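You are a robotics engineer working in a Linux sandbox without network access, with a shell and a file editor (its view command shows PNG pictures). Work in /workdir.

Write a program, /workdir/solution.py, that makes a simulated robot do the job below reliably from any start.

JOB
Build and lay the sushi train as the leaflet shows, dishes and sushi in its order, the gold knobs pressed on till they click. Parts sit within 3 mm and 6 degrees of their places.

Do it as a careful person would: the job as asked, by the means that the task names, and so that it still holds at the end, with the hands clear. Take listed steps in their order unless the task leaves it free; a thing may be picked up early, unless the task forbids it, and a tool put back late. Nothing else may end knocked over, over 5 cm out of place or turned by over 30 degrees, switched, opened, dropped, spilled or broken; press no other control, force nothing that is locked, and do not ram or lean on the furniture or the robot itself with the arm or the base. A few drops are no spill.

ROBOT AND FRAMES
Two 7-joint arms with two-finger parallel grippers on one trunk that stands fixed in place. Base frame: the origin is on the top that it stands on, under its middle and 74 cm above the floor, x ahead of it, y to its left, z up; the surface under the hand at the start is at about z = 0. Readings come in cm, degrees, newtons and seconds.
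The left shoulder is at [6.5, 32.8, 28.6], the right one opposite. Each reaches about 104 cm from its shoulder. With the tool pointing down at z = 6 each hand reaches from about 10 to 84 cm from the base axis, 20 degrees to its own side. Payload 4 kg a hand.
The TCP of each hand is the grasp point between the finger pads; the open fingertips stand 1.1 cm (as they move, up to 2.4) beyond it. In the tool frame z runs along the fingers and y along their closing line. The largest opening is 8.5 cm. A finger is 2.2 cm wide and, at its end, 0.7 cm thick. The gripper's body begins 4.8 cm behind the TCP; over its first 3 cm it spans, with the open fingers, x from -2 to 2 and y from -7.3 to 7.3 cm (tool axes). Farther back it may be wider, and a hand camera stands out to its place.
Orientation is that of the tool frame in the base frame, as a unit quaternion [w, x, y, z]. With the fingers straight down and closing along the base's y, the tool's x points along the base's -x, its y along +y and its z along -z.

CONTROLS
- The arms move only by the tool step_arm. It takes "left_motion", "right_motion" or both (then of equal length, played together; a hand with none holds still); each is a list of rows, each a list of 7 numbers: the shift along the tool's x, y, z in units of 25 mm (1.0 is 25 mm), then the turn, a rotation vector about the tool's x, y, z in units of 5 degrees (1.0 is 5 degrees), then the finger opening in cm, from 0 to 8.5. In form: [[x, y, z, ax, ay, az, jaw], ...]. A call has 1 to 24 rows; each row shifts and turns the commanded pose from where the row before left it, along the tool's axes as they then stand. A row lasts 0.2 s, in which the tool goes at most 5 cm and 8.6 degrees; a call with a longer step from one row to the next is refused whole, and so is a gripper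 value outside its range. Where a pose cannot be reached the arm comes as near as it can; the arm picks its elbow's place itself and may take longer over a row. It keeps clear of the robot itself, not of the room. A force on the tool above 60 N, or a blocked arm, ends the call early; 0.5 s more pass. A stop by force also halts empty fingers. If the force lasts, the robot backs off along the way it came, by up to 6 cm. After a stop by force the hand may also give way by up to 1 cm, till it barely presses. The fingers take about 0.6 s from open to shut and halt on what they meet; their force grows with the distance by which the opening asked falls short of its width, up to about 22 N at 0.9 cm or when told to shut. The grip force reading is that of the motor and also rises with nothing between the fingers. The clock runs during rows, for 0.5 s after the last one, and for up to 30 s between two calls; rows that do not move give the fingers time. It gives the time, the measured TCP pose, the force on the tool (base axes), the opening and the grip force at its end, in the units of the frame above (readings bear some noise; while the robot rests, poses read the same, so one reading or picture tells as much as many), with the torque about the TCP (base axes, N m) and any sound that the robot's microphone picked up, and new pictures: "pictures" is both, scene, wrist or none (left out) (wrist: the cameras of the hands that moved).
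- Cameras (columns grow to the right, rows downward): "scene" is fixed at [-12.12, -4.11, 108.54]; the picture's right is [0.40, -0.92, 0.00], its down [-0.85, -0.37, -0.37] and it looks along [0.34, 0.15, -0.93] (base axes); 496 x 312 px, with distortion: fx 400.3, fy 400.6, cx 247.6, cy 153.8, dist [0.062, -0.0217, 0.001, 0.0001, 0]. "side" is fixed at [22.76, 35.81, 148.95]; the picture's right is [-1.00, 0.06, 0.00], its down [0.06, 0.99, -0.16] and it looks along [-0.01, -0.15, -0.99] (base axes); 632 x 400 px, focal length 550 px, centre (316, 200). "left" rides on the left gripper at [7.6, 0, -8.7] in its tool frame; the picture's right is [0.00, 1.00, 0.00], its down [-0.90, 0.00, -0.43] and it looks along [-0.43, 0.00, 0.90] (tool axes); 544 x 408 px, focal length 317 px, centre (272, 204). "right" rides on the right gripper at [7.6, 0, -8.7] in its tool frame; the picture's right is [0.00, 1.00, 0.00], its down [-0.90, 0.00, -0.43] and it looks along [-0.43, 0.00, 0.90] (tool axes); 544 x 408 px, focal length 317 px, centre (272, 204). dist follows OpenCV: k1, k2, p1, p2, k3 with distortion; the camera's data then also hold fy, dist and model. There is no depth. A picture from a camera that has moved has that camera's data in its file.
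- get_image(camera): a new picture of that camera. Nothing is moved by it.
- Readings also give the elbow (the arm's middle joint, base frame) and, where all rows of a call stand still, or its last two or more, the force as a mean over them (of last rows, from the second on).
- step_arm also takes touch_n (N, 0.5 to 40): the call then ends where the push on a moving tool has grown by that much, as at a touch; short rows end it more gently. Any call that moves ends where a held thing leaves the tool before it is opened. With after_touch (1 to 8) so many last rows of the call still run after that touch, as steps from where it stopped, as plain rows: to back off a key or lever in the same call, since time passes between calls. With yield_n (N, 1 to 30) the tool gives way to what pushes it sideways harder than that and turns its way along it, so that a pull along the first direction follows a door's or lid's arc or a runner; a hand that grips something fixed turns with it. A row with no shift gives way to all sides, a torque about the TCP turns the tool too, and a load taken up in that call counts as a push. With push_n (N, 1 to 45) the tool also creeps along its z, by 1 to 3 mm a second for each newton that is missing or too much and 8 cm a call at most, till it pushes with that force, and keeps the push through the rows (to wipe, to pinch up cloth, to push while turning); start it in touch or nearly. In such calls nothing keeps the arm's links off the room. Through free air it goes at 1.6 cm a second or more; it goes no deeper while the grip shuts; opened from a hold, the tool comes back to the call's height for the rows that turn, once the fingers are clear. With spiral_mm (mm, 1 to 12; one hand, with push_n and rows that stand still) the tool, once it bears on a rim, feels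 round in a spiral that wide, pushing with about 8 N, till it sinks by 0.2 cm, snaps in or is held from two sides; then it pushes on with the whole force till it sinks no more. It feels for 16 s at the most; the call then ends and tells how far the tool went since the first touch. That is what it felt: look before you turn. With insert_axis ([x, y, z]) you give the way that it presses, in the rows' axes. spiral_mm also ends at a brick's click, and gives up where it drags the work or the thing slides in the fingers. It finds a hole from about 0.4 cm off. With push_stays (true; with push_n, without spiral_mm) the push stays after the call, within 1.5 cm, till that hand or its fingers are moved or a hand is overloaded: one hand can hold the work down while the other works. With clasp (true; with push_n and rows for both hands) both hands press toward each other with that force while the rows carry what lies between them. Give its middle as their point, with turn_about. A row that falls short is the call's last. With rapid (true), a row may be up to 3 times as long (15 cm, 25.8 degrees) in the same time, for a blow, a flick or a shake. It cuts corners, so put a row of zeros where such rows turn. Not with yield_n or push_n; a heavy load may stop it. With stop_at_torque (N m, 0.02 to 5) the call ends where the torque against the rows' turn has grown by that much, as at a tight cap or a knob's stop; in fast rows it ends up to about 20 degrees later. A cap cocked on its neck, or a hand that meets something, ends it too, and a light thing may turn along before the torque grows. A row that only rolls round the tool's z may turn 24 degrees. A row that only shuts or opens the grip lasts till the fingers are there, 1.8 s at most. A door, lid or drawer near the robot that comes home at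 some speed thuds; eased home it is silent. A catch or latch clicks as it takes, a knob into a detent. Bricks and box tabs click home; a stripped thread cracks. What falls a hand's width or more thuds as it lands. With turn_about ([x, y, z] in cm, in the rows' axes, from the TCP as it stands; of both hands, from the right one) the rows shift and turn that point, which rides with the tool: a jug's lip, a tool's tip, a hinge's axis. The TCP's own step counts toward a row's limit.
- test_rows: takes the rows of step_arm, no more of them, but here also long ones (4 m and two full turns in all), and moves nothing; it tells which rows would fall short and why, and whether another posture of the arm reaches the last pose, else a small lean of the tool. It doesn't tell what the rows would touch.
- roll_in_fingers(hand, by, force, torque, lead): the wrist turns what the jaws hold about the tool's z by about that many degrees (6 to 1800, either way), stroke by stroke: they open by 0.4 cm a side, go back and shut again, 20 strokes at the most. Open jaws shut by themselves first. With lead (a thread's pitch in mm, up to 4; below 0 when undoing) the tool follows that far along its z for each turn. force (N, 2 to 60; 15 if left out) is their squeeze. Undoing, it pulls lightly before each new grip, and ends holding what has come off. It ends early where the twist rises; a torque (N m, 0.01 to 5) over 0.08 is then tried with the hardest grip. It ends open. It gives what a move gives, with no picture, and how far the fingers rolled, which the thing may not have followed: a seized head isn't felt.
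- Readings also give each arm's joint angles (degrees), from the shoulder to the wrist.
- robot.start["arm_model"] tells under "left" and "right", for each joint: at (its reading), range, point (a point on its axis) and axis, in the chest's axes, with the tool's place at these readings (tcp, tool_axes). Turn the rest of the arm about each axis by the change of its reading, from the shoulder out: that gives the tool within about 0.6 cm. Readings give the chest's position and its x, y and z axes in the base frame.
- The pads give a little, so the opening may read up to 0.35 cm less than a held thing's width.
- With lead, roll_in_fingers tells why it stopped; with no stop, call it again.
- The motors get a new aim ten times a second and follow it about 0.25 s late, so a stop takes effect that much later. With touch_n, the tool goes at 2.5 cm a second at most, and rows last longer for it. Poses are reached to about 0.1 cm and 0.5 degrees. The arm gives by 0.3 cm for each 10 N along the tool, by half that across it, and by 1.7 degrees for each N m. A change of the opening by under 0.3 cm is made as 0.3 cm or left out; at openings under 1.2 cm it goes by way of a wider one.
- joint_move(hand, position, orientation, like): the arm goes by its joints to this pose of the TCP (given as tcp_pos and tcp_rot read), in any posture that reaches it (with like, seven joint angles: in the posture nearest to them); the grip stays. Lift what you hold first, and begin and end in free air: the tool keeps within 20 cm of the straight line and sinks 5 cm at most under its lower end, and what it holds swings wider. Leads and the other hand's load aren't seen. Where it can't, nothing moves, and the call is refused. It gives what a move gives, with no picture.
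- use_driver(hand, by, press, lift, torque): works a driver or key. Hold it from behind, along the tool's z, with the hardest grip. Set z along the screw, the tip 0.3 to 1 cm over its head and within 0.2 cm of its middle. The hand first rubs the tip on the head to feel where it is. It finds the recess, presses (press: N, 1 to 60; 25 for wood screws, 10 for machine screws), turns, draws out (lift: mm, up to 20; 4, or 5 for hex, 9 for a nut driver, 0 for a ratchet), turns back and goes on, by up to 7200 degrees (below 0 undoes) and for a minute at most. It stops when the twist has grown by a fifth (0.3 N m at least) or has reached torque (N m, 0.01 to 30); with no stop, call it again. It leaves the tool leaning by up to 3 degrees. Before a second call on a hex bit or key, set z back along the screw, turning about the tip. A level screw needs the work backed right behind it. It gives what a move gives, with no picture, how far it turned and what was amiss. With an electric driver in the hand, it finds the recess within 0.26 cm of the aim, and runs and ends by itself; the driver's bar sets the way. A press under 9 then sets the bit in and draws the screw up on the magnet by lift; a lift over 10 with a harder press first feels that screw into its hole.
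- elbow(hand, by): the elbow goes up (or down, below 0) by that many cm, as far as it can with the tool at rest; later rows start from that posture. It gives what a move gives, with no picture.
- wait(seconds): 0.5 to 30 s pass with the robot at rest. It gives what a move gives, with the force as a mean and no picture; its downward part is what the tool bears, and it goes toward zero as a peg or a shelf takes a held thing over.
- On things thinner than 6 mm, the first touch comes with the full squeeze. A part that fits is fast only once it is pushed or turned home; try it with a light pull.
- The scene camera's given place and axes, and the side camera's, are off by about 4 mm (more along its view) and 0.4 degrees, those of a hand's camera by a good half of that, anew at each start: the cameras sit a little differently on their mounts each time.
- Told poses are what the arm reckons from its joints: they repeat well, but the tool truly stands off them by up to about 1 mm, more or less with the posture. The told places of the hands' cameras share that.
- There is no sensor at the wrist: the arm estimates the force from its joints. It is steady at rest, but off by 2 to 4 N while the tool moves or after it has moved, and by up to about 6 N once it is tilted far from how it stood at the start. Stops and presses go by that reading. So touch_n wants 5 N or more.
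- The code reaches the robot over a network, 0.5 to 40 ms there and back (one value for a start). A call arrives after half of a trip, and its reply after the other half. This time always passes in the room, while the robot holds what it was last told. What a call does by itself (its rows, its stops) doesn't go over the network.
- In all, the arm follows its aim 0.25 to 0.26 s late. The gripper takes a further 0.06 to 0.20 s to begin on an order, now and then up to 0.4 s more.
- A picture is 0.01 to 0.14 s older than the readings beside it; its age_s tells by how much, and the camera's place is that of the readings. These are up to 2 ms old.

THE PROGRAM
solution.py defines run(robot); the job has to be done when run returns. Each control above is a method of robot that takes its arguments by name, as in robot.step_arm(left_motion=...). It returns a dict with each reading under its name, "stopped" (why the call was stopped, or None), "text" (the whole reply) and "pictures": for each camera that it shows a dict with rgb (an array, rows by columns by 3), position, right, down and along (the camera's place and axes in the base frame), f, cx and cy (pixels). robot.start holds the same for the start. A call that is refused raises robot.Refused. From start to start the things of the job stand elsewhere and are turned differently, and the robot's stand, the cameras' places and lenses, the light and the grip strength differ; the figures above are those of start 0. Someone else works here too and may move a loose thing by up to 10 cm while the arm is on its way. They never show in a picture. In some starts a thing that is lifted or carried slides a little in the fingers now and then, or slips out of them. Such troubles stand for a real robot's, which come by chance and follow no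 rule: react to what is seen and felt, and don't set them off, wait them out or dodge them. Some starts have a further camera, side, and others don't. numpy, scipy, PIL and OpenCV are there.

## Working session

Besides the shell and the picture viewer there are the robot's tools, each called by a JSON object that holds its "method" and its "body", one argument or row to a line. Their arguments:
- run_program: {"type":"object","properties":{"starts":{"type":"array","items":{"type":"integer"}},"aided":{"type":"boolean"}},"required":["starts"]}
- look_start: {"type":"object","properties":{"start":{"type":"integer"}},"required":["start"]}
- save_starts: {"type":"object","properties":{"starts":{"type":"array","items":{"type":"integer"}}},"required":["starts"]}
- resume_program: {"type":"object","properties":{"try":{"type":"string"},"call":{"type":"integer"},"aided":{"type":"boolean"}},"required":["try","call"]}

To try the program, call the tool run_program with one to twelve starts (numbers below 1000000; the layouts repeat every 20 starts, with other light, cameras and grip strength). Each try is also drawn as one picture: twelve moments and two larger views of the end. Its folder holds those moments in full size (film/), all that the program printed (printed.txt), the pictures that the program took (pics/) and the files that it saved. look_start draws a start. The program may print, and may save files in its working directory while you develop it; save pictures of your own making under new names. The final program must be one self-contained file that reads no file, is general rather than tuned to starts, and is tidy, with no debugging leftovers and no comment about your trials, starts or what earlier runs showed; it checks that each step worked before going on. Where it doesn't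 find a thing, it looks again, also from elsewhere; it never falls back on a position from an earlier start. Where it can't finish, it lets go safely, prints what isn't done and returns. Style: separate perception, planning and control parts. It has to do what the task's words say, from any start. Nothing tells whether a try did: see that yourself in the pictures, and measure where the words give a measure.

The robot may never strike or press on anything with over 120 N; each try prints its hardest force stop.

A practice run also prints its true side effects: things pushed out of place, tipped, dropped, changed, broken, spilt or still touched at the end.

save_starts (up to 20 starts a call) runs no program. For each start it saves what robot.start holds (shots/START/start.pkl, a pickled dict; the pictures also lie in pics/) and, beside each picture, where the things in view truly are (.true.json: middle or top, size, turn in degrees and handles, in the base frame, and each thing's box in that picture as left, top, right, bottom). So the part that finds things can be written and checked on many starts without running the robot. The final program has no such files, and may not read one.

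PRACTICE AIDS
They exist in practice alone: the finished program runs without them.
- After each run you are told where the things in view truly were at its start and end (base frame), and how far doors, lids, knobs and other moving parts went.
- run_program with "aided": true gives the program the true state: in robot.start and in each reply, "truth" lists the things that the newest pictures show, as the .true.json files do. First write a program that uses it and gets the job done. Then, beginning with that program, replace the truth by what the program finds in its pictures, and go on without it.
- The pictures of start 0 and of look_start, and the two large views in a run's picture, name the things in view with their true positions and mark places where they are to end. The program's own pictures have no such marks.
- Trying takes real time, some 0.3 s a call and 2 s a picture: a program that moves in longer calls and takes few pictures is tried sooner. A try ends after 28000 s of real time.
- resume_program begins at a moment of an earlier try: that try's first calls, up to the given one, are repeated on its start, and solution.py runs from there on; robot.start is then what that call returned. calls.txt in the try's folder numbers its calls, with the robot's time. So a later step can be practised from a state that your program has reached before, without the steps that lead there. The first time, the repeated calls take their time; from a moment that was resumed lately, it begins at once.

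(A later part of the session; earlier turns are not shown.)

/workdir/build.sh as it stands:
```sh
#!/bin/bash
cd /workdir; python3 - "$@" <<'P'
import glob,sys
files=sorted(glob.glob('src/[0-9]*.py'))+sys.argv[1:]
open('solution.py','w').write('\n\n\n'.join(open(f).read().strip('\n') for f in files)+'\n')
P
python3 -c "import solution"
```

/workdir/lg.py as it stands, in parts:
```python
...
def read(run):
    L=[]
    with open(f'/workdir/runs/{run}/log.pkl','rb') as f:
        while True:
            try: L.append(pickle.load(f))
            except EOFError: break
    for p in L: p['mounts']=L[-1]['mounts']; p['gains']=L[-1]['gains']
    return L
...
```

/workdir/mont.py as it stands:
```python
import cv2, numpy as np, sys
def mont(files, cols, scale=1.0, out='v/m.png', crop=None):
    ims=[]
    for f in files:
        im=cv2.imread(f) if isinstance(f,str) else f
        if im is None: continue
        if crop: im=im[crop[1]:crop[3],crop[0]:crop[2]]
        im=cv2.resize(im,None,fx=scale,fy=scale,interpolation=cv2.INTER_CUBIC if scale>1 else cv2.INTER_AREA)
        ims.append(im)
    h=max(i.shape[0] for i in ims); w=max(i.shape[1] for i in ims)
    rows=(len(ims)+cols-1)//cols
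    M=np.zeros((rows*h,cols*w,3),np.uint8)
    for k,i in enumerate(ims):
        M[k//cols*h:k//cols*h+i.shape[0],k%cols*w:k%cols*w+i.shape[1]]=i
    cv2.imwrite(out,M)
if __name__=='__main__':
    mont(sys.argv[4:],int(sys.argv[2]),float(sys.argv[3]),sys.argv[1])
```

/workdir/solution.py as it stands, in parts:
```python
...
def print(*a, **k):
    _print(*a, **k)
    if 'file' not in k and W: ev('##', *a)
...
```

```bash
cd /workdir && ./build.sh; grep -n "egg" runs/048_start180/events.txt | cut -c1-150 | sed -n 3,16p; echo; grep -A3 "pick right post" runs/048_start186/events.txt | cut -c1-150 | head -24; diff runs/046_start1049/solution.py solution.py
```

```text
65: 553.9 inspect egg sushi [  3.01 -29.07   2.33] 90 #60
66: 553.9 ## upset failed egg sushi no way to grasp the egg sushi
67: 553.9 pick egg sushi right [  3.01 -29.07   2.33] tilt 90 lean 20 open 1.6 #61
68: 574.4 ## egg sushi: the fingers missed the egg sushi
69: 584.0 inspect egg sushi [  2.97 -29.11   2.33] 90 #64
70: 584.0 pick egg sushi right [  2.97 -29.11   2.33] tilt 90 lean 20 open 1.6 #65
71: 603.6 ## egg sushi: the fingers missed the egg sushi
72: 612.6 inspect egg sushi [  2.99 -29.15   2.33] 90 #68
73: 612.6 pick egg sushi right [  2.99 -29.15   2.33] tilt 90 lean 40 open 1.6 #69
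74: 631.9 ## egg sushi: the fingers missed the egg sushi
75: 642.0 inspect egg sushi [  3.01 -29.1    2.33] 90 #72
76: 642.0 pick egg sushi right [  3.01 -29.1    2.33] tilt 90 lean 20 open 1.6 #73
77: 662.4 ## egg sushi: the fingers missed the egg sushi
78: 671.7 inspect egg sushi [  2.97 -29.12   2.33] 90 #76

 166.1 pick right post left [-5.97 22.41  2.2 ] tilt 90 lean 30 open 1.6 #23
 180.0    ! step_arm stopped in row 5 (left hand): the held thing left the tool; the commanded pose is now the measured one None
 180.0 ## right post: the right post has slipped out of the fingers
 180.0 search ['right post'] #25
--
 197.7 pick right post left [-3.58 21.98  2.2 ] tilt 90 lean 0 open 1.6 #28
 214.1    got 1.0 39.0
 220.2    lower 0.37 F [1.0, -1.7, 0.5] stop 
 231.1 inspect right post [-6.96 21.1   2.2 ] 90 #31
 231.1 pick right post left [-6.96 21.1   2.2 ] tilt 90 lean 30 open 1.6 #32
 244.8    ! step_arm stopped in row 5 (left hand): the held thing left the tool; the commanded pose is now the measured one None
 244.8 ## right post: the right post has slipped out of the fingers
 244.8 search ['right post'] #34
--
 262.2 pick right post left [-6.8  21.65  2.2 ] tilt 90 lean 30 open 1.6 #37
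 278.6    got 1.0 39.0
 296.4    lower 0.01 F [2.9, -2.5, -0.9]  
 298.5    lower 0.04 F [2.5, -3.0, -1.2]  
1413c1413
<         """Bring the base's pose into line with what a hand sees from where it is."""
---
>         """Bring the base's pose into line with what a hand sees from where it is, unless it looks too flatly."""
1415c1415
<         base = fit_base(sight.view, self.scene.base, solids)
---
>         base = fit_base(sight.view, self.scene.base, solids) if tilt_of(sight.view.camera) > 110 else None
1442a1443
> PAD_MIDDLE, PAD_CORNERS = (0, -0.5, 0.5), (-0.85, 0.85)
1745c1746
<     def grasp(self, part, grips, placements=None, rise=HOVER, offsets=(0, -0.5, 0.5), spares=SPARES):
---
>     def grasp(self, part, grips, placements=None, rise=HOVER, offsets=PAD_MIDDLE, spares=SPARES):
1812,1819c1813,1824
<         """A grasp and placements that stand a part upright on the board or, failing that, bring it into the open."""
<         near, up = origin(part.pose), part.pose[2, :3]
<         choices = [(part.kind.grips, EZ)]
<         if tilt_of(part.pose) > 150 and part.kind.name != 'dish':
<             choices += [(part.kind.grips, EY), (part.kind.grips, EX)]
<         if tilt_of(part.pose) > 45:
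<             choices += [(part.kind.grips, up), (end_grips(part.kind), up)]
<         for offsets, (grips, way) in product(((0, -0.5, 0.5), (-0.85, 0.85)), choices):
---
>         """A grasp and placements that stand a part upright on the board or, failing that, bring it into the open.
> 
>         A part that is upside down is turned half way; a dish a little further, so that it tips on to its foot.
>         """
>         kind, near, up, tilt = part.kind, origin(part.pose), part.pose[2, :3], tilt_of(part.pose)
>         choices = [(kind.grips, EZ)] + [(kind.grips, up), (end_grips(kind), up)] * bool(tilt > 45)
>         plans = list(product((PAD_MIDDLE, PAD_CORNERS), choices))
>         if tilt > 130:
>             waist = [grip._replace(frame=shift()) for grip in kind.grips]
>             ways = unit(circle(3.7, 1, 4)) if kind.name == 'dish' else (EX, EY)
>             plans = [(PAD_MIDDLE + PAD_CORNERS, (waist, way)) for way in ways] + plans
>         for offsets, (grips, way) in plans:
2285c2290,2291
<         grasp = self.planner.grasp(part, part.kind.grips, fittings(part.kind, scene.base @ step.place), rise)
---
>         offsets = PAD_MIDDLE + PAD_CORNERS * bool(tilt_of(part.pose) > 1)
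>         grasp = self.planner.grasp(part, part.kind.grips, fittings(part.kind, scene.base @ step.place), rise, offsets)
2433c2439
<     """Do the next thing that brings a part nearer to its place."""
---
>     """Do the next thing that brings a part nearer to its place; a fallen post, which would not stand, goes right in."""
2437c2443
<     elif tilt_of(part.pose) > 1:
---
>     elif tilt_of(part.pose) > 1 and part.kind is not POST:
```

{"method": "run_program", "body": {
  "starts": [1060,1061,1062,1065,1066,1067,1068,1069,1070,1071],
  "aided": false
}}

```text
start 1060: the program ran to its end; ended at 949 s after 476 calls; force stops 0; side effects: none; picture: runs/049_start1060/film.png
truly, at the start (base frame, cm): mini soy flask middle [22.0, 12.5, 3.5], turned 50.0 degrees; sign post middle [36.8, 40.5, 7.1], turned -90.0 degrees; red post sleeve middle [40.2, 43.0, 3.2], turned 179.0 degrees; sign post middle [36.8, 34.3, 7.1], turned -90.0 degrees; red post sleeve middle [33.7, 44.8, 3.2], turned 67.0 degrees; slip-on sushi sign middle [46.1, 43.0, 4.0], turned -104.0 degrees; red footed dish middle [31.9, -26.0, 2.4], turned 104.0 degrees; egg nigiri middle [38.8, -21.7, 2.5], turned -145.0 degrees; blue footed dish middle [17.5, -0.4, 1.1], turned -70.0 degrees; carrot nigiri middle [46.7, -7.0, 2.5], turned 169.0 degrees; white footed dish middle [37.8, -14.7, 2.4], turned -131.0 degrees; seaweed roll middle [48.4, -28.8, 2.5], turned -65.0 degrees; green footed dish middle [24.3, -14.0, 2.4], turned -7.0 degrees; beetroot nigiri middle [43.9, -16.0, 2.5], turned -13.0 degrees; black footed dish middle [18.1, -18.9, 1.7], turned -149.0 degrees; cucumber nigiri middle [43.5, -28.9, 2.5], turned 76.0 degrees
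truly, at the end (base frame, cm): mini soy flask middle [33.8, 6.0, 7.5], turned 35.0 degrees; sign post middle [33.8, 13.8, 11.1], turned -137.0 degrees; red post sleeve middle [33.8, 13.8, 9.0], turned 145.0 degrees; sign post middle [33.8, -1.8, 11.1], turned 166.0 degrees; red post sleeve middle [33.8, -1.8, 9.0], turned -18.0 degrees; slip-on sushi sign middle [33.8, 6.0, 12.8], turned -90.0 degrees; red footed dish middle [33.8, 18.8, 6.9], turned -122.0 degrees; egg nigiri middle [33.8, 18.7, 7.8], turned 90.0 degrees; blue footed dish middle [28.6, 12.1, 6.9], turned 47.0 degrees; carrot nigiri middle [28.7, 12.0, 7.8], turned -90.0 degrees; white footed dish middle [28.5, 6.1, 6.9], turned -11.0 degrees; seaweed roll middle [28.8, 6.1, 7.8], turned 69.0 degrees; green footed dish middle [28.7, 0.0, 6.9], turned 112.0 degrees; beetroot nigiri middle [28.6, 0.0, 7.8], turned 90.0 degrees; black footed dish middle [33.9, -6.8, 6.9], turned 103.0 degrees; cucumber nigiri middle [33.8, -6.8, 7.8], turned -90.0 degrees
the sushi train is built and laid

start 1061: the program ran to its end; ended at 1068 s after 522 calls; force stops 0; side effects: none; picture: runs/049_start1061/film.png
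truly, at the start (base frame, cm): mini soy flask middle [21.4, 15.2, 3.5], turned 28.0 degrees; sign post middle [36.8, 30.5, 7.1], turned -90.0 degrees; red post sleeve middle [40.8, 26.5, 3.2], turned -115.0 degrees; sign post middle [36.8, 24.3, 7.1], turned -90.0 degrees; red post sleeve middle [29.6, 26.3, 3.2], turned -25.0 degrees; slip-on sushi sign middle [45.5, 29.0, 4.0], turned 82.0 degrees; red footed dish middle [46.1, -35.2, 2.4], turned 52.0 degrees; egg nigiri middle [43.8, -28.8, 2.5], turned 42.0 degrees; blue footed dish middle [21.1, -29.8, 2.4], turned -14.0 degrees; carrot nigiri middle [28.7, -26.3, 2.5], turned -110.0 degrees; white footed dish middle [45.2, -7.4, 2.4], turned 113.0 degrees; seaweed roll middle [43.6, -40.8, 2.5], turned 165.0 degrees; green footed dish middle [18.1, -21.0, 1.7], turned 16.0 degrees; beetroot nigiri middle [44.5, -21.3, 2.5], turned -87.0 degrees; black footed dish middle [19.2, -44.3, 1.1], turned -27.0 degrees; cucumber nigiri middle [37.2, -44.7, 0.8], turned 136.0 degrees
truly, at the end (base frame, cm): mini soy flask middle [33.7, -4.0, 7.5], turned 58.0 degrees; sign post middle [33.8, -11.8, 11.1], turned 163.0 degrees; red post sleeve middle [33.8, -11.8, 9.0], turned -89.0 degrees; sign post middle [33.8, 3.8, 11.1], turned -151.0 degrees; red post sleeve middle [33.8, 3.8, 9.0], turned -100.0 degrees; slip-on sushi sign middle [33.8, -4.0, 12.8], turned 90.0 degrees; red footed dish middle [33.8, 8.6, 6.9], turned 102.0 degrees; egg nigiri middle [33.8, 8.7, 7.8], turned -90.0 degrees; blue footed dish middle [28.6, 1.9, 6.9], turned -148.0 degrees; carrot nigiri middle [28.6, 1.9, 7.8], turned -90.0 degrees; white footed dish middle [28.5, -4.0, 6.9], turned -37.0 degrees; seaweed roll middle [28.6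, -4.0, 7.8], turned -125.0 degrees; green footed dish middle [28.6, -10.0, 6.9], turned -173.0 degrees; beetroot nigiri middle [28.6, -10.0, 7.8], turned -90.0 degrees; black footed dish middle [33.9, -16.8, 6.9], turned -106.0 degrees; cucumber nigiri middle [33.8, -16.7, 7.8], turned 90.0 degrees
red dish: the red dish has slid in the fingers
carrot sushi: the carrot sushi has slid in the fingers
the sushi train is built and laid

start 1062: the program ran to its end; ended at 1034 s after 526 calls; force stops 0; side effects: none; picture: runs/049_start1062/film.png
truly, at the start (base frame, cm): mini soy flask middle [20.9, 9.4, 3.5], turned -149.0 degrees; sign post middle [36.8, 40.5, 7.1], turned -90.0 degrees; red post sleeve middle [41.7, 42.1, 3.2], turned 32.0 degrees; sign post middle [36.8, 34.3, 7.1], turned -90.0 degrees; red post sleeve middle [34.6, 46.6, 0.9], turned 0.0 degrees; slip-on sushi sign middle [50.0, 33.5, 3.8], turned 5.0 degrees; red footed dish middle [46.9, -33.7, 1.7], turned -7.0 degrees; egg nigiri middle [36.3, -25.0, 2.5], turned -164.0 degrees; blue footed dish middle [17.5, -29.4, 1.1], turned 25.0 degrees; carrot nigiri middle [41.2, -15.9, 2.5], turned 86.0 degrees; white footed dish middle [45.0, -3.0, 2.4], turned -152.0 degrees; seaweed roll middle [35.9, -19.8, 2.5], turned 44.0 degrees; green footed dish middle [25.6, -13.6, 2.4], turned 10.0 degrees; beetroot nigiri middle [47.4, 6.9, 2.5], turned 55.0 degrees; black footed dish middle [19.2, -4.4, 2.4], turned 15.0 degrees; cucumber nigiri middle [45.5, -18.6, 2.5], turned -124.0 degrees
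truly, at the end (base frame, cm): mini soy flask middle [33.7, 6.1, 7.5], turned -150.0 degrees; sign post middle [33.8, -1.8, 11.1], turned 149.0 degrees; red post sleeve middle [33.8, 13.8, 9.0], turned -83.0 degrees; sign post middle [33.8, 13.8, 11.1], turned -152.0 degrees; red post sleeve middle [33.8, -1.8, 9.0], turned -81.0 degrees; slip-on sushi sign middle [33.8, 6.0, 12.8], turned 90.0 degrees; red footed dish middle [33.7, 18.7, 6.9], turned -149.0 degrees; egg nigiri middle [33.7, 18.8, 7.8], turned -90.0 degrees; blue footed dish middle [28.5, 12.0, 6.9], turned -176.0 degrees; carrot nigiri middle [28.5, 12.0, 7.8], turned 89.0 degrees; white footed dish middle [28.7, 6.0, 6.9], turned -3.0 degrees; seaweed roll middle [28.6, 6.1, 7.8], turned 164.0 degrees; green footed dish middle [28.6, 0.0, 6.9], turned 144.0 degrees; beetroot nigiri middle [28.6, 0.0, 7.8], turned 89.0 degrees; black footed dish middle [33.9, -6.7, 6.9], turned -89.0 degrees; gold post knob middle [33.8, 13.8, 16.4], turned 77.0 degrees
the sushi train is built and laid

start 1065: the program ran to its end; ended at 1085 s after 508 calls; force stops 0; side effects: none; picture: runs/049_start1065/film.png
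truly, at the start (base frame, cm): mini soy flask middle [18.6, 27.3, 3.5], turned -132.0 degrees; sign post middle [31.8, 30.5, 7.1], turned -90.0 degrees; red post sleeve middle [26.8, 34.1, 3.2], turned -75.0 degrees; sign post middle [31.8, 24.3, 7.1], turned -90.0 degrees; red post sleeve middle [34.0, 20.3, 3.2], turned -90.0 degrees; slip-on sushi sign middle [39.8, 33.6, 4.0], turned -50.0 degrees; red footed dish middle [40.1, -37.2, 2.4], turned -70.0 degrees; egg nigiri middle [38.0, -43.9, 0.8], turned 8.0 degrees; blue footed dish middle [14.2, -22.4, 2.4], turned 175.0 degrees; carrot nigiri middle [40.9, -26.4, 2.5], turned -110.0 degrees; white footed dish middle [40.2, -9.1, 2.4], turned -65.0 degrees; seaweed roll middle [41.7, -42.3, 2.5], turned 129.0 degrees; green footed dish middle [14.5, -31.1, 2.4], turned 54.0 degrees; beetroot nigiri middle [28.2, -25.1, 2.5], turned -54.0 degrees; black footed dish middle [17.2, -14.4, 2.4], turned -91.0 degrees; cucumber nigiri middle [31.9, -40.5, 2.5], turned 0.0 degrees
truly, at the end (base frame, cm): mini soy flask middle [28.7, -4.0, 7.5], turned -132.0 degrees; sign post middle [28.8, -11.8, 11.1], turned 165.0 degrees; red post sleeve middle [28.8, -11.8, 9.0], turned -66.0 degrees; sign post middle [28.8, 3.8, 11.1], turned -87.0 degrees; red post sleeve middle [28.8, 3.8, 9.0], turned -165.0 degrees; slip-on sushi sign middle [28.8, -4.0, 12.8], turned -90.0 degrees; red footed dish middle [28.8, 8.8, 6.9], turned 90.0 degrees; egg nigiri middle [28.6, 8.8, 7.8], turned -90.0 degrees; blue footed dish middle [23.5, 1.9, 6.9], turned 11.0 degrees; carrot nigiri middle [23.6, 2.0, 7.8], turned 90.0 degrees; white footed dish middle [23.6, -4.0, 6.9], turned 146.0 degrees; seaweed roll middle [23.6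, -4.0, 7.8], turned -171.0 degrees; green footed dish middle [23.5, -10.1, 6.9], turned -36.0 degrees; beetroot nigiri middle [23.6, -10.0, 7.8], turned -90.0 degrees; black footed dish middle [28.8, -16.7, 6.9], turned -16.0 degrees; cucumber nigiri middle [28.8, -16.6, 7.8], turned -90.0 degrees
green dish: the green dish has slid in the fingers
egg sushi: the egg sushi has slid in the fingers
the sushi train is built and laid

start 1066: the program ran to its end; ended at 958 s after 468 calls; force stops 0; side effects: none; picture: runs/049_start1066/film.png
truly, at the start (base frame, cm): mini soy flask middle [28.7, 20.5, 3.5], turned -112.0 degrees; sign post middle [36.8, 25.5, 7.1], turned -90.0 degrees; red post sleeve middle [33.7, 16.1, 3.2], turned -113.0 degrees; sign post middle [36.8, 19.3, 7.1], turned -90.0 degrees; red post sleeve middle [33.7, 20.1, 3.2], turned 37.0 degrees; slip-on sushi sign middle [47.2, 21.0, 4.0], turned -132.0 degrees; red footed dish middle [46.8, -38.4, 2.4], turned 60.0 degrees; egg nigiri middle [47.5, -45.4, 2.5], turned -53.0 degrees; blue footed dish middle [19.0, -30.9, 2.4], turned 139.0 degrees; carrot nigiri middle [46.1, -20.0, 2.5], turned 154.0 degrees; white footed dish middle [33.1, -31.2, 2.4], turned 21.0 degrees; seaweed roll middle [41.6, -43.8, 2.5], turned -4.0 degrees; green footed dish middle [23.5, -46.0, 2.4], turned -4.0 degrees; beetroot nigiri middle [45.6, -7.7, 2.5], turned 151.0 degrees; black footed dish middle [18.1, -22.9, 1.7], turned -81.0 degrees; cucumber nigiri middle [30.2, -46.4, 2.5], turned 163.0 degrees
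truly, at the end (base frame, cm): mini soy flask middle [33.7, -9.0, 7.5], turned -116.0 degrees; sign post middle [33.8, -1.2, 11.1], turned -119.0 degrees; red post sleeve middle [33.8, -1.2, 9.0], turned -55.0 degrees; sign post middle [33.8, -16.8, 11.1], turned -167.0 degrees; red post sleeve middle [33.8, -16.8, 9.0], turned 28.0 degrees; slip-on sushi sign middle [33.8, -9.0, 12.8], turned -90.0 degrees; red footed dish middle [33.8, 3.7, 6.9], turned -134.0 degrees; egg nigiri middle [33.8, 3.7, 7.8], turned 90.0 degrees; blue footed dish middle [28.6, -3.1, 6.9], turned 19.0 degrees; carrot nigiri middle [28.5, -3.1, 7.8], turned -90.0 degrees; white footed dish middle [28.5, -9.0, 6.9], turned -159.0 degrees; seaweed roll middle [28.6, -9.0, 7.8], turned 131.0 degrees; green footed dish middle [28.5, -14.9, 6.9], turned 175.0 degrees; beetroot nigiri middle [28.5, -14.9, 7.8], turned 90.0 degrees; black footed dish middle [33.9, -21.7, 6.9], turned -70.0 degrees; cucumber nigiri middle [33.8, -21.7, 7.8], turned 90.0 degrees
the sushi train is built and laid

start 1067: the program ran to its end; ended at 931 s after 475 calls; force stops 0; side effects: none; picture: runs/049_start1067/film.png
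truly, at the start (base frame, cm): mini soy flask middle [17.7, -4.4, 1.8], turned -116.0 degrees; sign post middle [36.8, 30.5, 7.1], turned -90.0 degrees; red post sleeve middle [32.1, 25.5, 3.2], turned -74.0 degrees; sign post middle [36.8, 24.3, 7.1], turned -90.0 degrees; red post sleeve middle [30.5, 36.7, 1.5], turned -41.0 degrees; slip-on sushi sign middle [47.2, 27.6, 4.0], turned 49.0 degrees; red footed dish middle [49.5, -33.4, 1.7], turned -67.0 degrees; egg nigiri middle [29.5, -40.9, 2.5], turned 114.0 degrees; blue footed dish middle [22.7, 8.4, 2.4], turned -179.0 degrees; carrot nigiri middle [45.5, -1.3, 2.5], turned 168.0 degrees; white footed dish middle [44.9, -11.3, 2.4], turned -170.0 degrees; seaweed roll middle [42.7, -40.5, 2.5], turned -96.0 degrees; green footed dish middle [18.1, -42.9, 1.7], turned 32.0 degrees; beetroot nigiri middle [36.0, -25.8, 2.5], turned 31.0 degrees; black footed dish middle [21.5, -21.2, 2.4], turned -118.0 degrees; cucumber nigiri middle [41.6, -31.5, 2.5], turned -30.0 degrees
truly, at the end (base frame, cm): mini soy flask middle [33.8, -4.0, 7.5], turned -86.0 degrees; sign post middle [33.8, -11.8, 11.1], turned -120.0 degrees; red post sleeve middle [33.8, -11.8, 9.0], turned -108.0 degrees; sign post middle [33.8, 3.8, 11.1], turned -92.0 degrees; red post sleeve middle [33.8, 3.8, 9.0], turned 124.0 degrees; slip-on sushi sign middle [33.8, -3.9, 12.8], turned -90.0 degrees; red footed dish middle [33.8, 8.8, 6.9], turned -149.0 degrees; egg nigiri middle [33.9, 8.7, 7.8], turned -90.0 degrees; blue footed dish middle [28.6, 2.0, 6.9], turned 166.0 degrees; carrot nigiri middle [28.6, 2.0, 7.8], turned 89.0 degrees; white footed dish middle [28.6, -4.1, 6.9], turned 40.0 degrees; seaweed roll middle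 [28.7, -4.0, 7.8], turned -21.0 degrees; green footed dish middle [28.7, -10.0, 6.9], turned 134.0 degrees; beetroot nigiri middle [28.7, -10.0, 7.8], turned 90.0 degrees; black footed dish middle [33.8, -16.6, 6.9], turned 174.0 degrees; cucumber nigiri middle [33.9, -16.7, 7.8], turned -90.0 degrees
the sushi train is built and laid

start 1068: the program ran to its end; ended at 903 s after 462 calls; force stops 0; side effects: none; picture: runs/049_start1068/film.png
truly, at the start (base frame, cm): mini soy flask middle [9.1, 11.1, 1.8], turned 13.0 degrees; sign post middle [36.8, 30.5, 7.1], turned -90.0 degrees; red post sleeve middle [47.5, 19.1, 3.2], turned 81.0 degrees; sign post middle [36.8, 24.3, 7.1], turned -90.0 degrees; red post sleeve middle [41.0, 27.2, 3.2], turned -167.0 degrees; slip-on sushi sign middle [46.0, 34.2, 4.0], turned -77.0 degrees; red footed dish middle [45.1, -39.6, 2.4], turned -73.0 degrees; egg nigiri middle [32.0, -35.8, 2.5], turned -174.0 degrees; blue footed dish middle [20.0, -40.8, 2.4], turned 97.0 degrees; carrot nigiri middle [46.4, -20.4, 2.5], turned -162.0 degrees; white footed dish middle [36.8, -24.0, 2.4], turned -30.0 degrees; seaweed roll middle [47.6, -29.1, 2.5], turned -51.0 degrees; green footed dish middle [22.3, -20.6, 2.4], turned 91.0 degrees; beetroot nigiri middle [45.2, -24.5, 2.5], turned -55.0 degrees; black footed dish middle [28.3, -25.1, 2.4], turned 51.0 degrees; cucumber nigiri middle [43.3, -28.9, 2.5], turned -99.0 degrees
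truly, at the end (base frame, cm): mini soy flask middle [33.7, -3.9, 7.5], turned -63.0 degrees; sign post middle [33.8, -11.8, 11.1], turned -104.0 degrees; red post sleeve middle [33.8, -11.8, 9.0], turned 20.0 degrees; sign post middle [33.8, 3.8, 11.1], turned -106.0 degrees; red post sleeve middle [33.8, 3.8, 9.0], turned -167.0 degrees; slip-on sushi sign middle [33.8, -4.0, 12.8], turned -90.0 degrees; red footed dish middle [33.8, 8.7, 6.9], turned -134.0 degrees; egg nigiri middle [33.8, 8.6, 7.8], turned -90.0 degrees; blue footed dish middle [28.5, 2.0, 6.9], turned -102.0 degrees; carrot nigiri middle [28.6, 2.0, 7.8], turned -91.0 degrees; white footed dish middle [28.6, -3.9, 6.9], turned 75.0 degrees; seaweed roll middle [28.7, -4.0, 7.8], turned 68.0 degrees; green footed dish middle [28.5, -10.0, 6.9], turned -134.0 degrees; black footed dish middle [33.9, -16.7, 6.9], turned -26.0 degrees; gold post knob middle [33.8, -11.8, 16.4], turned 76.0 degrees; gold post knob middle [33.8, 3.8, 16.4], turned 142.0 degrees
blue dish: the fingers missed the blue dish
blue dish: the blue dish is not where it was seen
the sushi train is built and laid

start 1069: the program ran to its end; ended at 959 s after 481 calls; force stops 0; side effects: none; picture: runs/049_start1069/film.png
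truly, at the start (base frame, cm): mini soy flask middle [17.7, 23.8, 1.8], turned 26.0 degrees; sign post middle [36.8, 45.5, 7.1], turned -90.0 degrees; red post sleeve middle [48.5, 45.0, 3.2], turned 84.0 degrees; sign post middle [36.8, 39.3, 7.1], turned -90.0 degrees; red post sleeve middle [33.8, 38.6, 3.2], turned -63.0 degrees; slip-on sushi sign middle [44.3, 38.5, 4.0], turned -90.0 degrees; red footed dish middle [38.4, -14.3, 2.4], turned 30.0 degrees; egg nigiri middle [33.7, -26.9, 2.5], turned -25.0 degrees; blue footed dish middle [21.6, -16.5, 2.4], turned -4.0 degrees; carrot nigiri middle [46.2, -9.2, 2.5], turned 95.0 degrees; white footed dish middle [32.8, -9.5, 2.4], turned -90.0 degrees; seaweed roll middle [44.3, -24.8, 2.5], turned 79.0 degrees; green footed dish middle [18.1, -9.6, 1.7], turned -93.0 degrees; beetroot nigiri middle [46.0, 4.9, 2.5], turned -35.0 degrees; black footed dish middle [26.6, -16.1, 2.4], turned -90.0 degrees; cucumber nigiri middle [36.0, -21.7, 2.5], turned 99.0 degrees
truly, at the end (base frame, cm): mini soy flask middle [33.8, 11.1, 7.5], turned -4.0 degrees; sign post middle [33.8, 18.8, 11.1], turned -151.0 degrees; red post sleeve middle [33.8, 18.8, 9.0], turned 115.0 degrees; sign post middle [33.8, 3.2, 11.1], turned -102.0 degrees; red post sleeve middle [33.8, 3.2, 9.0], turned -126.0 degrees; slip-on sushi sign middle [33.8, 11.0, 12.8], turned -90.0 degrees; red footed dish middle [33.7, 23.8, 6.9], turned 30.0 degrees; egg nigiri middle [33.8, 23.8, 7.8], turned 90.0 degrees; blue footed dish middle [28.6, 17.1, 6.9], turned 101.0 degrees; carrot nigiri middle [28.5, 17.0, 7.8], turned -90.0 degrees; white footed dish middle [28.6, 11.0, 6.9], turned 30.0 degrees; seaweed roll middle [28.6, 11.0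, 7.8], turned -161.0 degrees; green footed dish middle [28.6, 5.0, 6.9], turned -42.0 degrees; beetroot nigiri middle [28.6, 4.9, 7.8], turned 90.0 degrees; black footed dish middle [33.8, -1.8, 6.9], turned -149.0 degrees; cucumber nigiri middle [33.9, -1.7, 7.8], turned 90.0 degrees
cucumber sushi: the cucumber sushi has slid in the fingers
the sushi train is built and laid

start 1070: the program ran to its end; ended at 1042 s after 511 calls; force stops 0; side effects: none; picture: runs/049_start1070/film.png
truly, at the start (base frame, cm): mini soy flask middle [25.2, 36.5, 1.8], turned -20.0 degrees; sign post middle [36.8, 30.5, 7.1], turned -90.0 degrees; red post sleeve middle [35.4, 34.9, 3.2], turned -25.0 degrees; sign post middle [36.8, 24.3, 7.1], turned -90.0 degrees; red post sleeve middle [49.9, 24.6, 1.5], turned 44.0 degrees; slip-on sushi sign middle [42.3, 36.4, 3.8], turned 72.0 degrees; red footed dish middle [49.5, -29.8, 1.7], turned 105.0 degrees; egg nigiri middle [39.1, -44.3, 0.8], turned 81.0 degrees; blue footed dish middle [20.5, -37.3, 2.4], turned 53.0 degrees; carrot nigiri middle [46.7, -2.6, 2.5], turned -24.0 degrees; white footed dish middle [45.9, -7.9, 2.4], turned 103.0 degrees; seaweed roll middle [38.5, -35.3, 2.5], turned -105.0 degrees; green footed dish middle [19.4, -18.9, 2.4], turned 1.0 degrees; beetroot nigiri middle [47.4, -23.1, 2.5], turned 30.0 degrees; black footed dish middle [17.5, -27.1, 1.1], turned -65.0 degrees; cucumber nigiri middle [41.8, -33.2, 2.5], turned 76.0 degrees
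truly, at the end (base frame, cm): mini soy flask middle [33.8, -4.1, 7.5], turned -36.0 degrees; sign post middle [33.8, 3.8, 11.1], turned -171.0 degrees; red post sleeve middle [33.8, -11.8, 9.0], turned -120.0 degrees; sign post middle [33.8, -11.8, 11.1], turned -165.0 degrees; red post sleeve middle [33.8, 3.8, 9.0], turned -49.0 degrees; slip-on sushi sign middle [33.8, -4.0, 12.8], turned 90.0 degrees; red footed dish middle [33.9, 8.7, 6.9], turned -72.0 degrees; egg nigiri middle [33.8, 8.7, 7.8], turned -90.0 degrees; blue footed dish middle [28.6, 2.1, 6.9], turned -157.0 degrees; carrot nigiri middle [28.6, 2.0, 7.8], turned -91.0 degrees; white footed dish middle [28.6, -4.0, 6.9], turned -92.0 degrees; seaweed roll middle [28.6, -4.0, 7.8], turned -1.0 degrees; green footed dish middle [28.7, -10.1, 6.9], turned 106.0 degrees; beetroot nigiri middle [28.6, -10.0, 7.8], turned 90.0 degrees; black footed dish middle [33.8, -16.7, 6.9], turned 173.0 degrees; cucumber nigiri middle [33.9, -16.7, 7.8], turned -91.0 degrees
the sushi train is built and laid

start 1071: the program ran to its end; ended at 1039 s after 518 calls; force stops 0; side effects: none; picture: runs/049_start1071/film.png
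truly, at the start (base frame, cm): mini soy flask middle [22.7, 11.0, 3.5], turned -142.0 degrees; sign post middle [36.8, 30.5, 7.1], turned -90.0 degrees; red post sleeve middle [30.3, 30.5, 3.2], turned -90.0 degrees; sign post middle [36.8, 24.3, 7.1], turned -90.0 degrees; red post sleeve middle [34.3, 37.4, 0.9], turned -28.0 degrees; slip-on sushi sign middle [48.4, 29.8, 4.0], turned -39.0 degrees; red footed dish middle [48.3, -39.6, 2.4], turned -42.0 degrees; egg nigiri middle [38.6, -32.2, 2.5], turned -53.0 degrees; blue footed dish middle [24.7, -43.9, 1.6], turned 174.0 degrees; carrot nigiri middle [35.0, -24.0, 2.5], turned 42.0 degrees; white footed dish middle [45.2, -24.0, 2.4], turned 124.0 degrees; seaweed roll middle [37.0, -41.4, 2.5], turned 75.0 degrees; green footed dish middle [20.7, -37.1, 2.4], turned 26.0 degrees; beetroot nigiri middle [46.5, -5.6, 2.5], turned 167.0 degrees; black footed dish middle [21.4, -7.5, 2.4], turned -62.0 degrees; cucumber nigiri middle [41.7, -44.9, 0.6], turned 0.0 degrees
truly, at the end (base frame, cm): mini soy flask middle [33.8, -4.0, 7.5], turned -172.0 degrees; sign post middle [33.8, -11.8, 11.1], turned 164.0 degrees; red post sleeve middle [33.8, -11.8, 9.0], turned 126.0 degrees; sign post middle [33.8, 3.8, 11.1], turned -150.0 degrees; red post sleeve middle [33.8, 3.8, 9.0], turned -116.0 degrees; slip-on sushi sign middle [33.8, -4.0, 12.8], turned -90.0 degrees; red footed dish middle [33.8, 8.7, 6.9], turned -71.0 degrees; egg nigiri middle [33.8, 8.7, 7.8], turned 90.0 degrees; blue footed dish middle [28.5, 2.0, 6.9], turned -97.0 degrees; carrot nigiri middle [28.6, 2.0, 7.8], turned 91.0 degrees; white footed dish middle [28.6, -3.9, 6.9], turned 169.0 degrees; seaweed roll middle [28.6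, -4.0, 7.8], turned -150.0 degrees; green footed dish middle [28.6, -10.0, 6.9], turned -169.0 degrees; black footed dish middle [33.9, -16.7, 6.9], turned 119.0 degrees; gold post knob middle [33.8, -11.8, 16.4], turned -9.0 degrees; gold post knob middle [33.8, 3.8, 16.4], turned 79.0 degrees
the sushi train is built and laid
```

```bash
cd /workdir && cat t66.py && python3 t66.py 049 -2 && cp v/m.png v/m_a.png && python3 t66.py 049 -1 && cp v/m.png v/m_b.png && python3 -c "import ast;ast.parse(open('solution.py').read());print('ok')" && ls -la solution.py
```

```text
import glob, sys, cv2, json, numpy as np
from mont import mont
run = sys.argv[1]
ims = []
for d in sorted(glob.glob(f'runs/{run}_start*')):
    fs = sorted(glob.glob(d + '/pics/*.png'), key=lambda f: int(f.split('/')[-1].split('_')[0]))
    for f in [fs[int(sys.argv[2])]]:
        im = cv2.imread(f)[::-1, ::-1].copy()
        cv2.putText(im, d[-4:] + ' ' + f.split('/')[-1], (5, 20), 0, 0.6, (0, 255, 255), 2); ims.append(im)
mont(ims, 4, 0.9)
ok
-rw-r--r-- 1 agent agent 129176 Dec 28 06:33 solution.py
```

View /workdir/v/m_a.png

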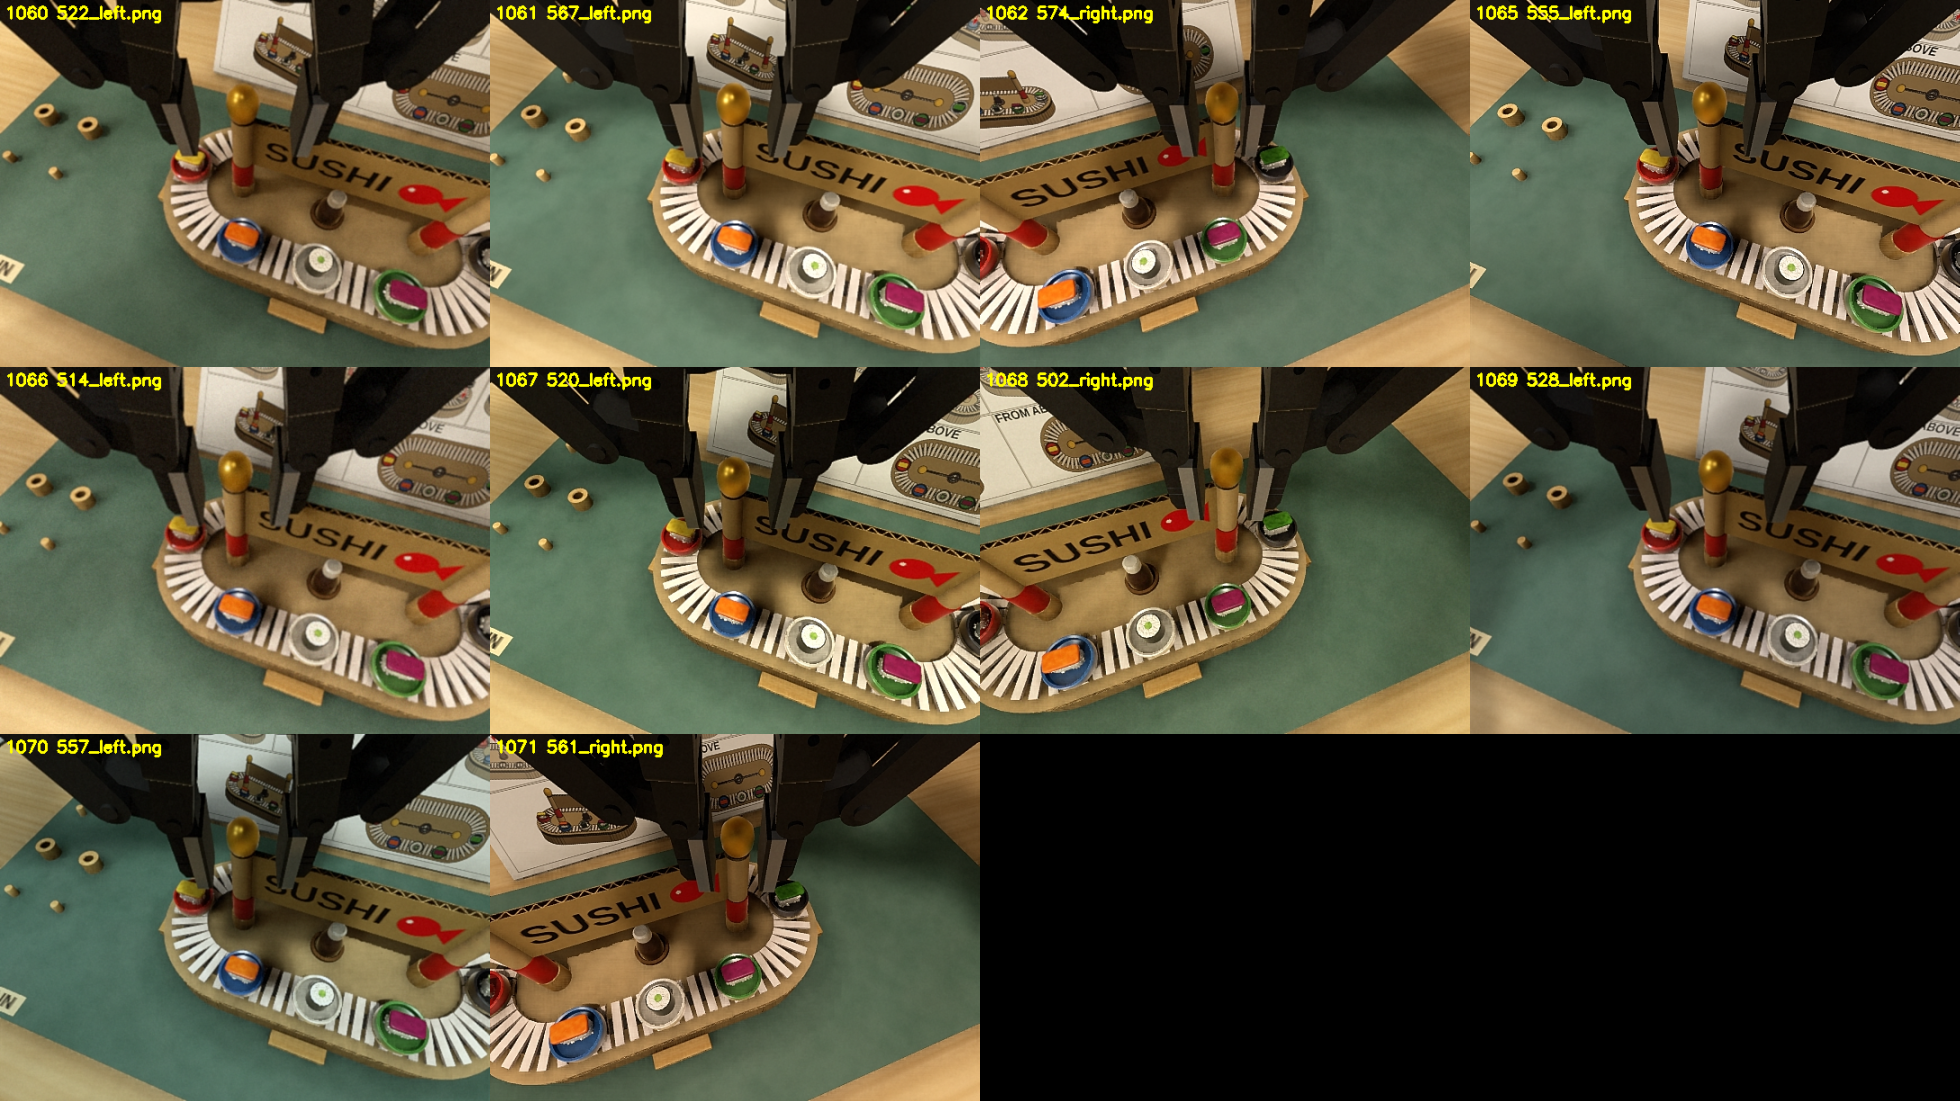

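View /workdir/v/m_b.png

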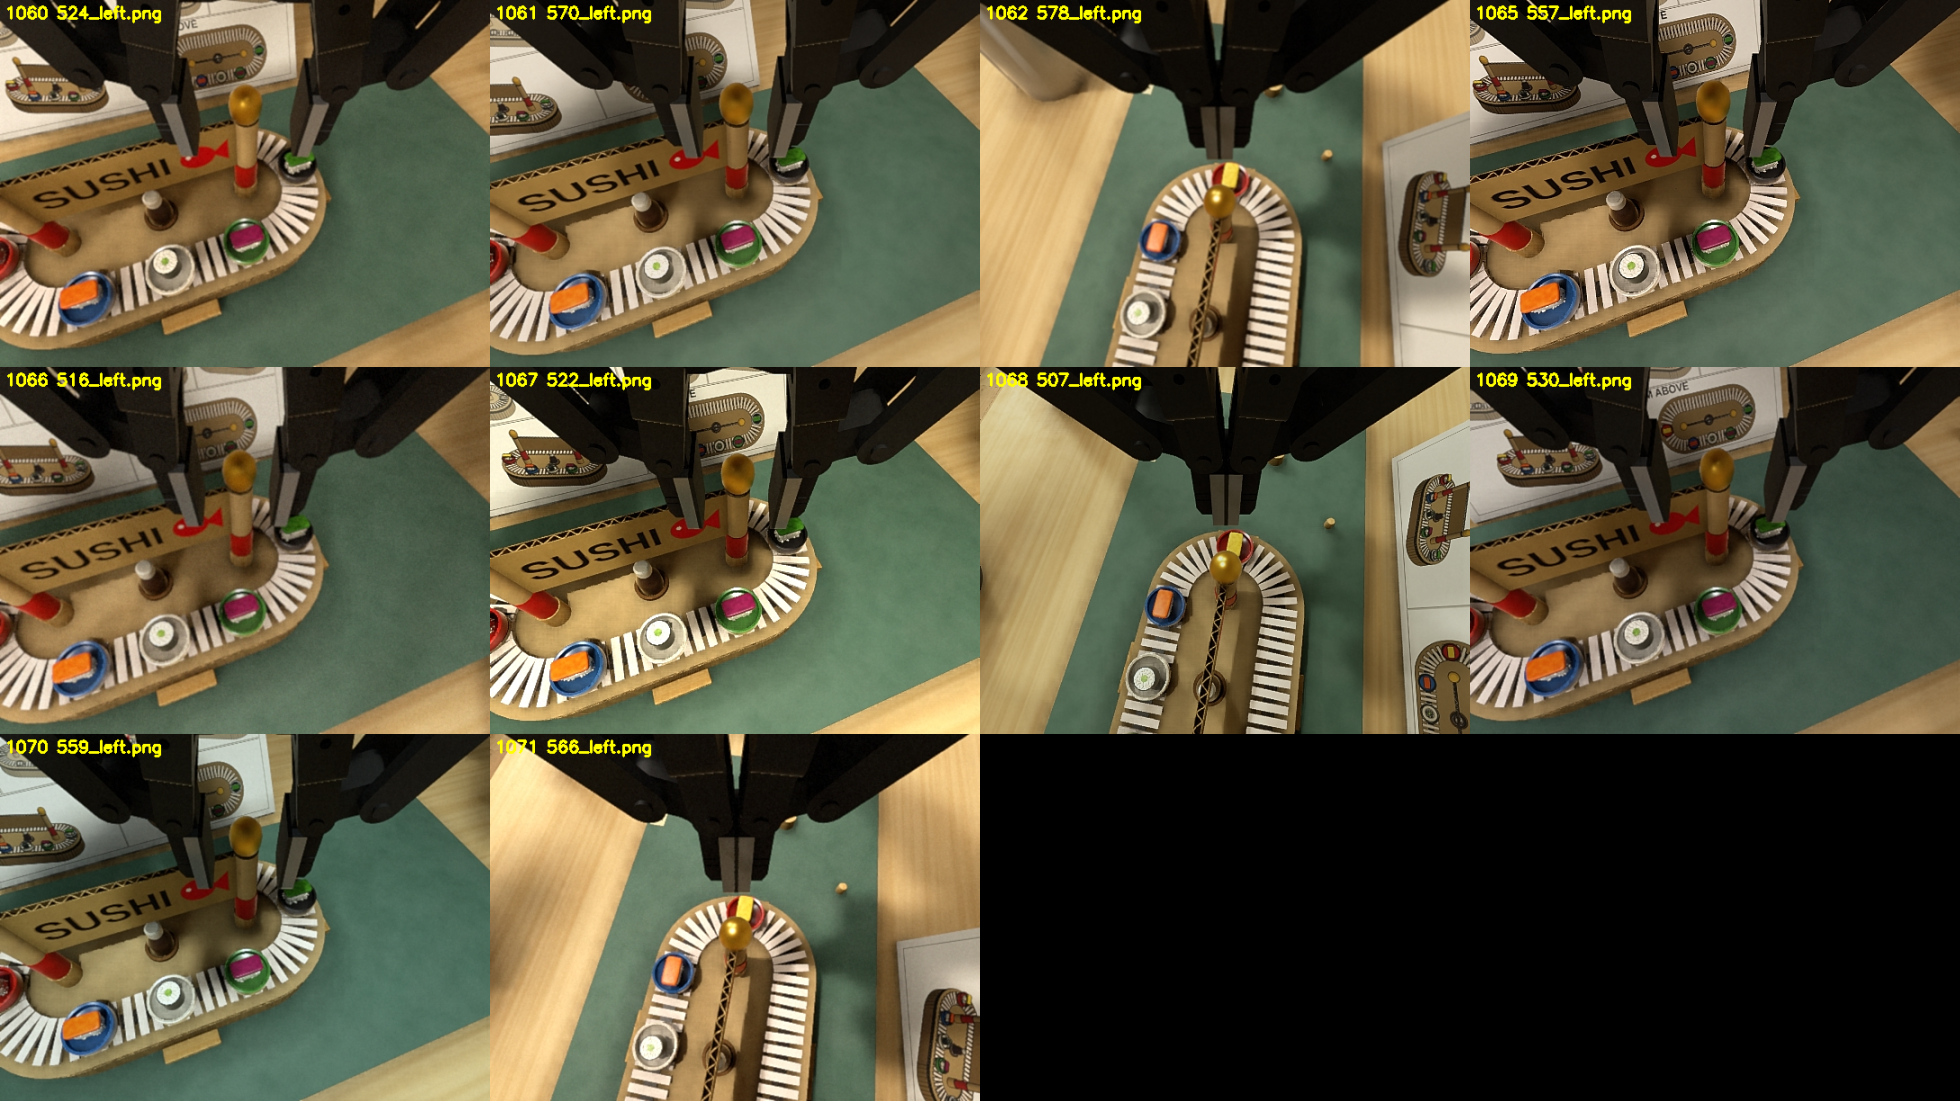

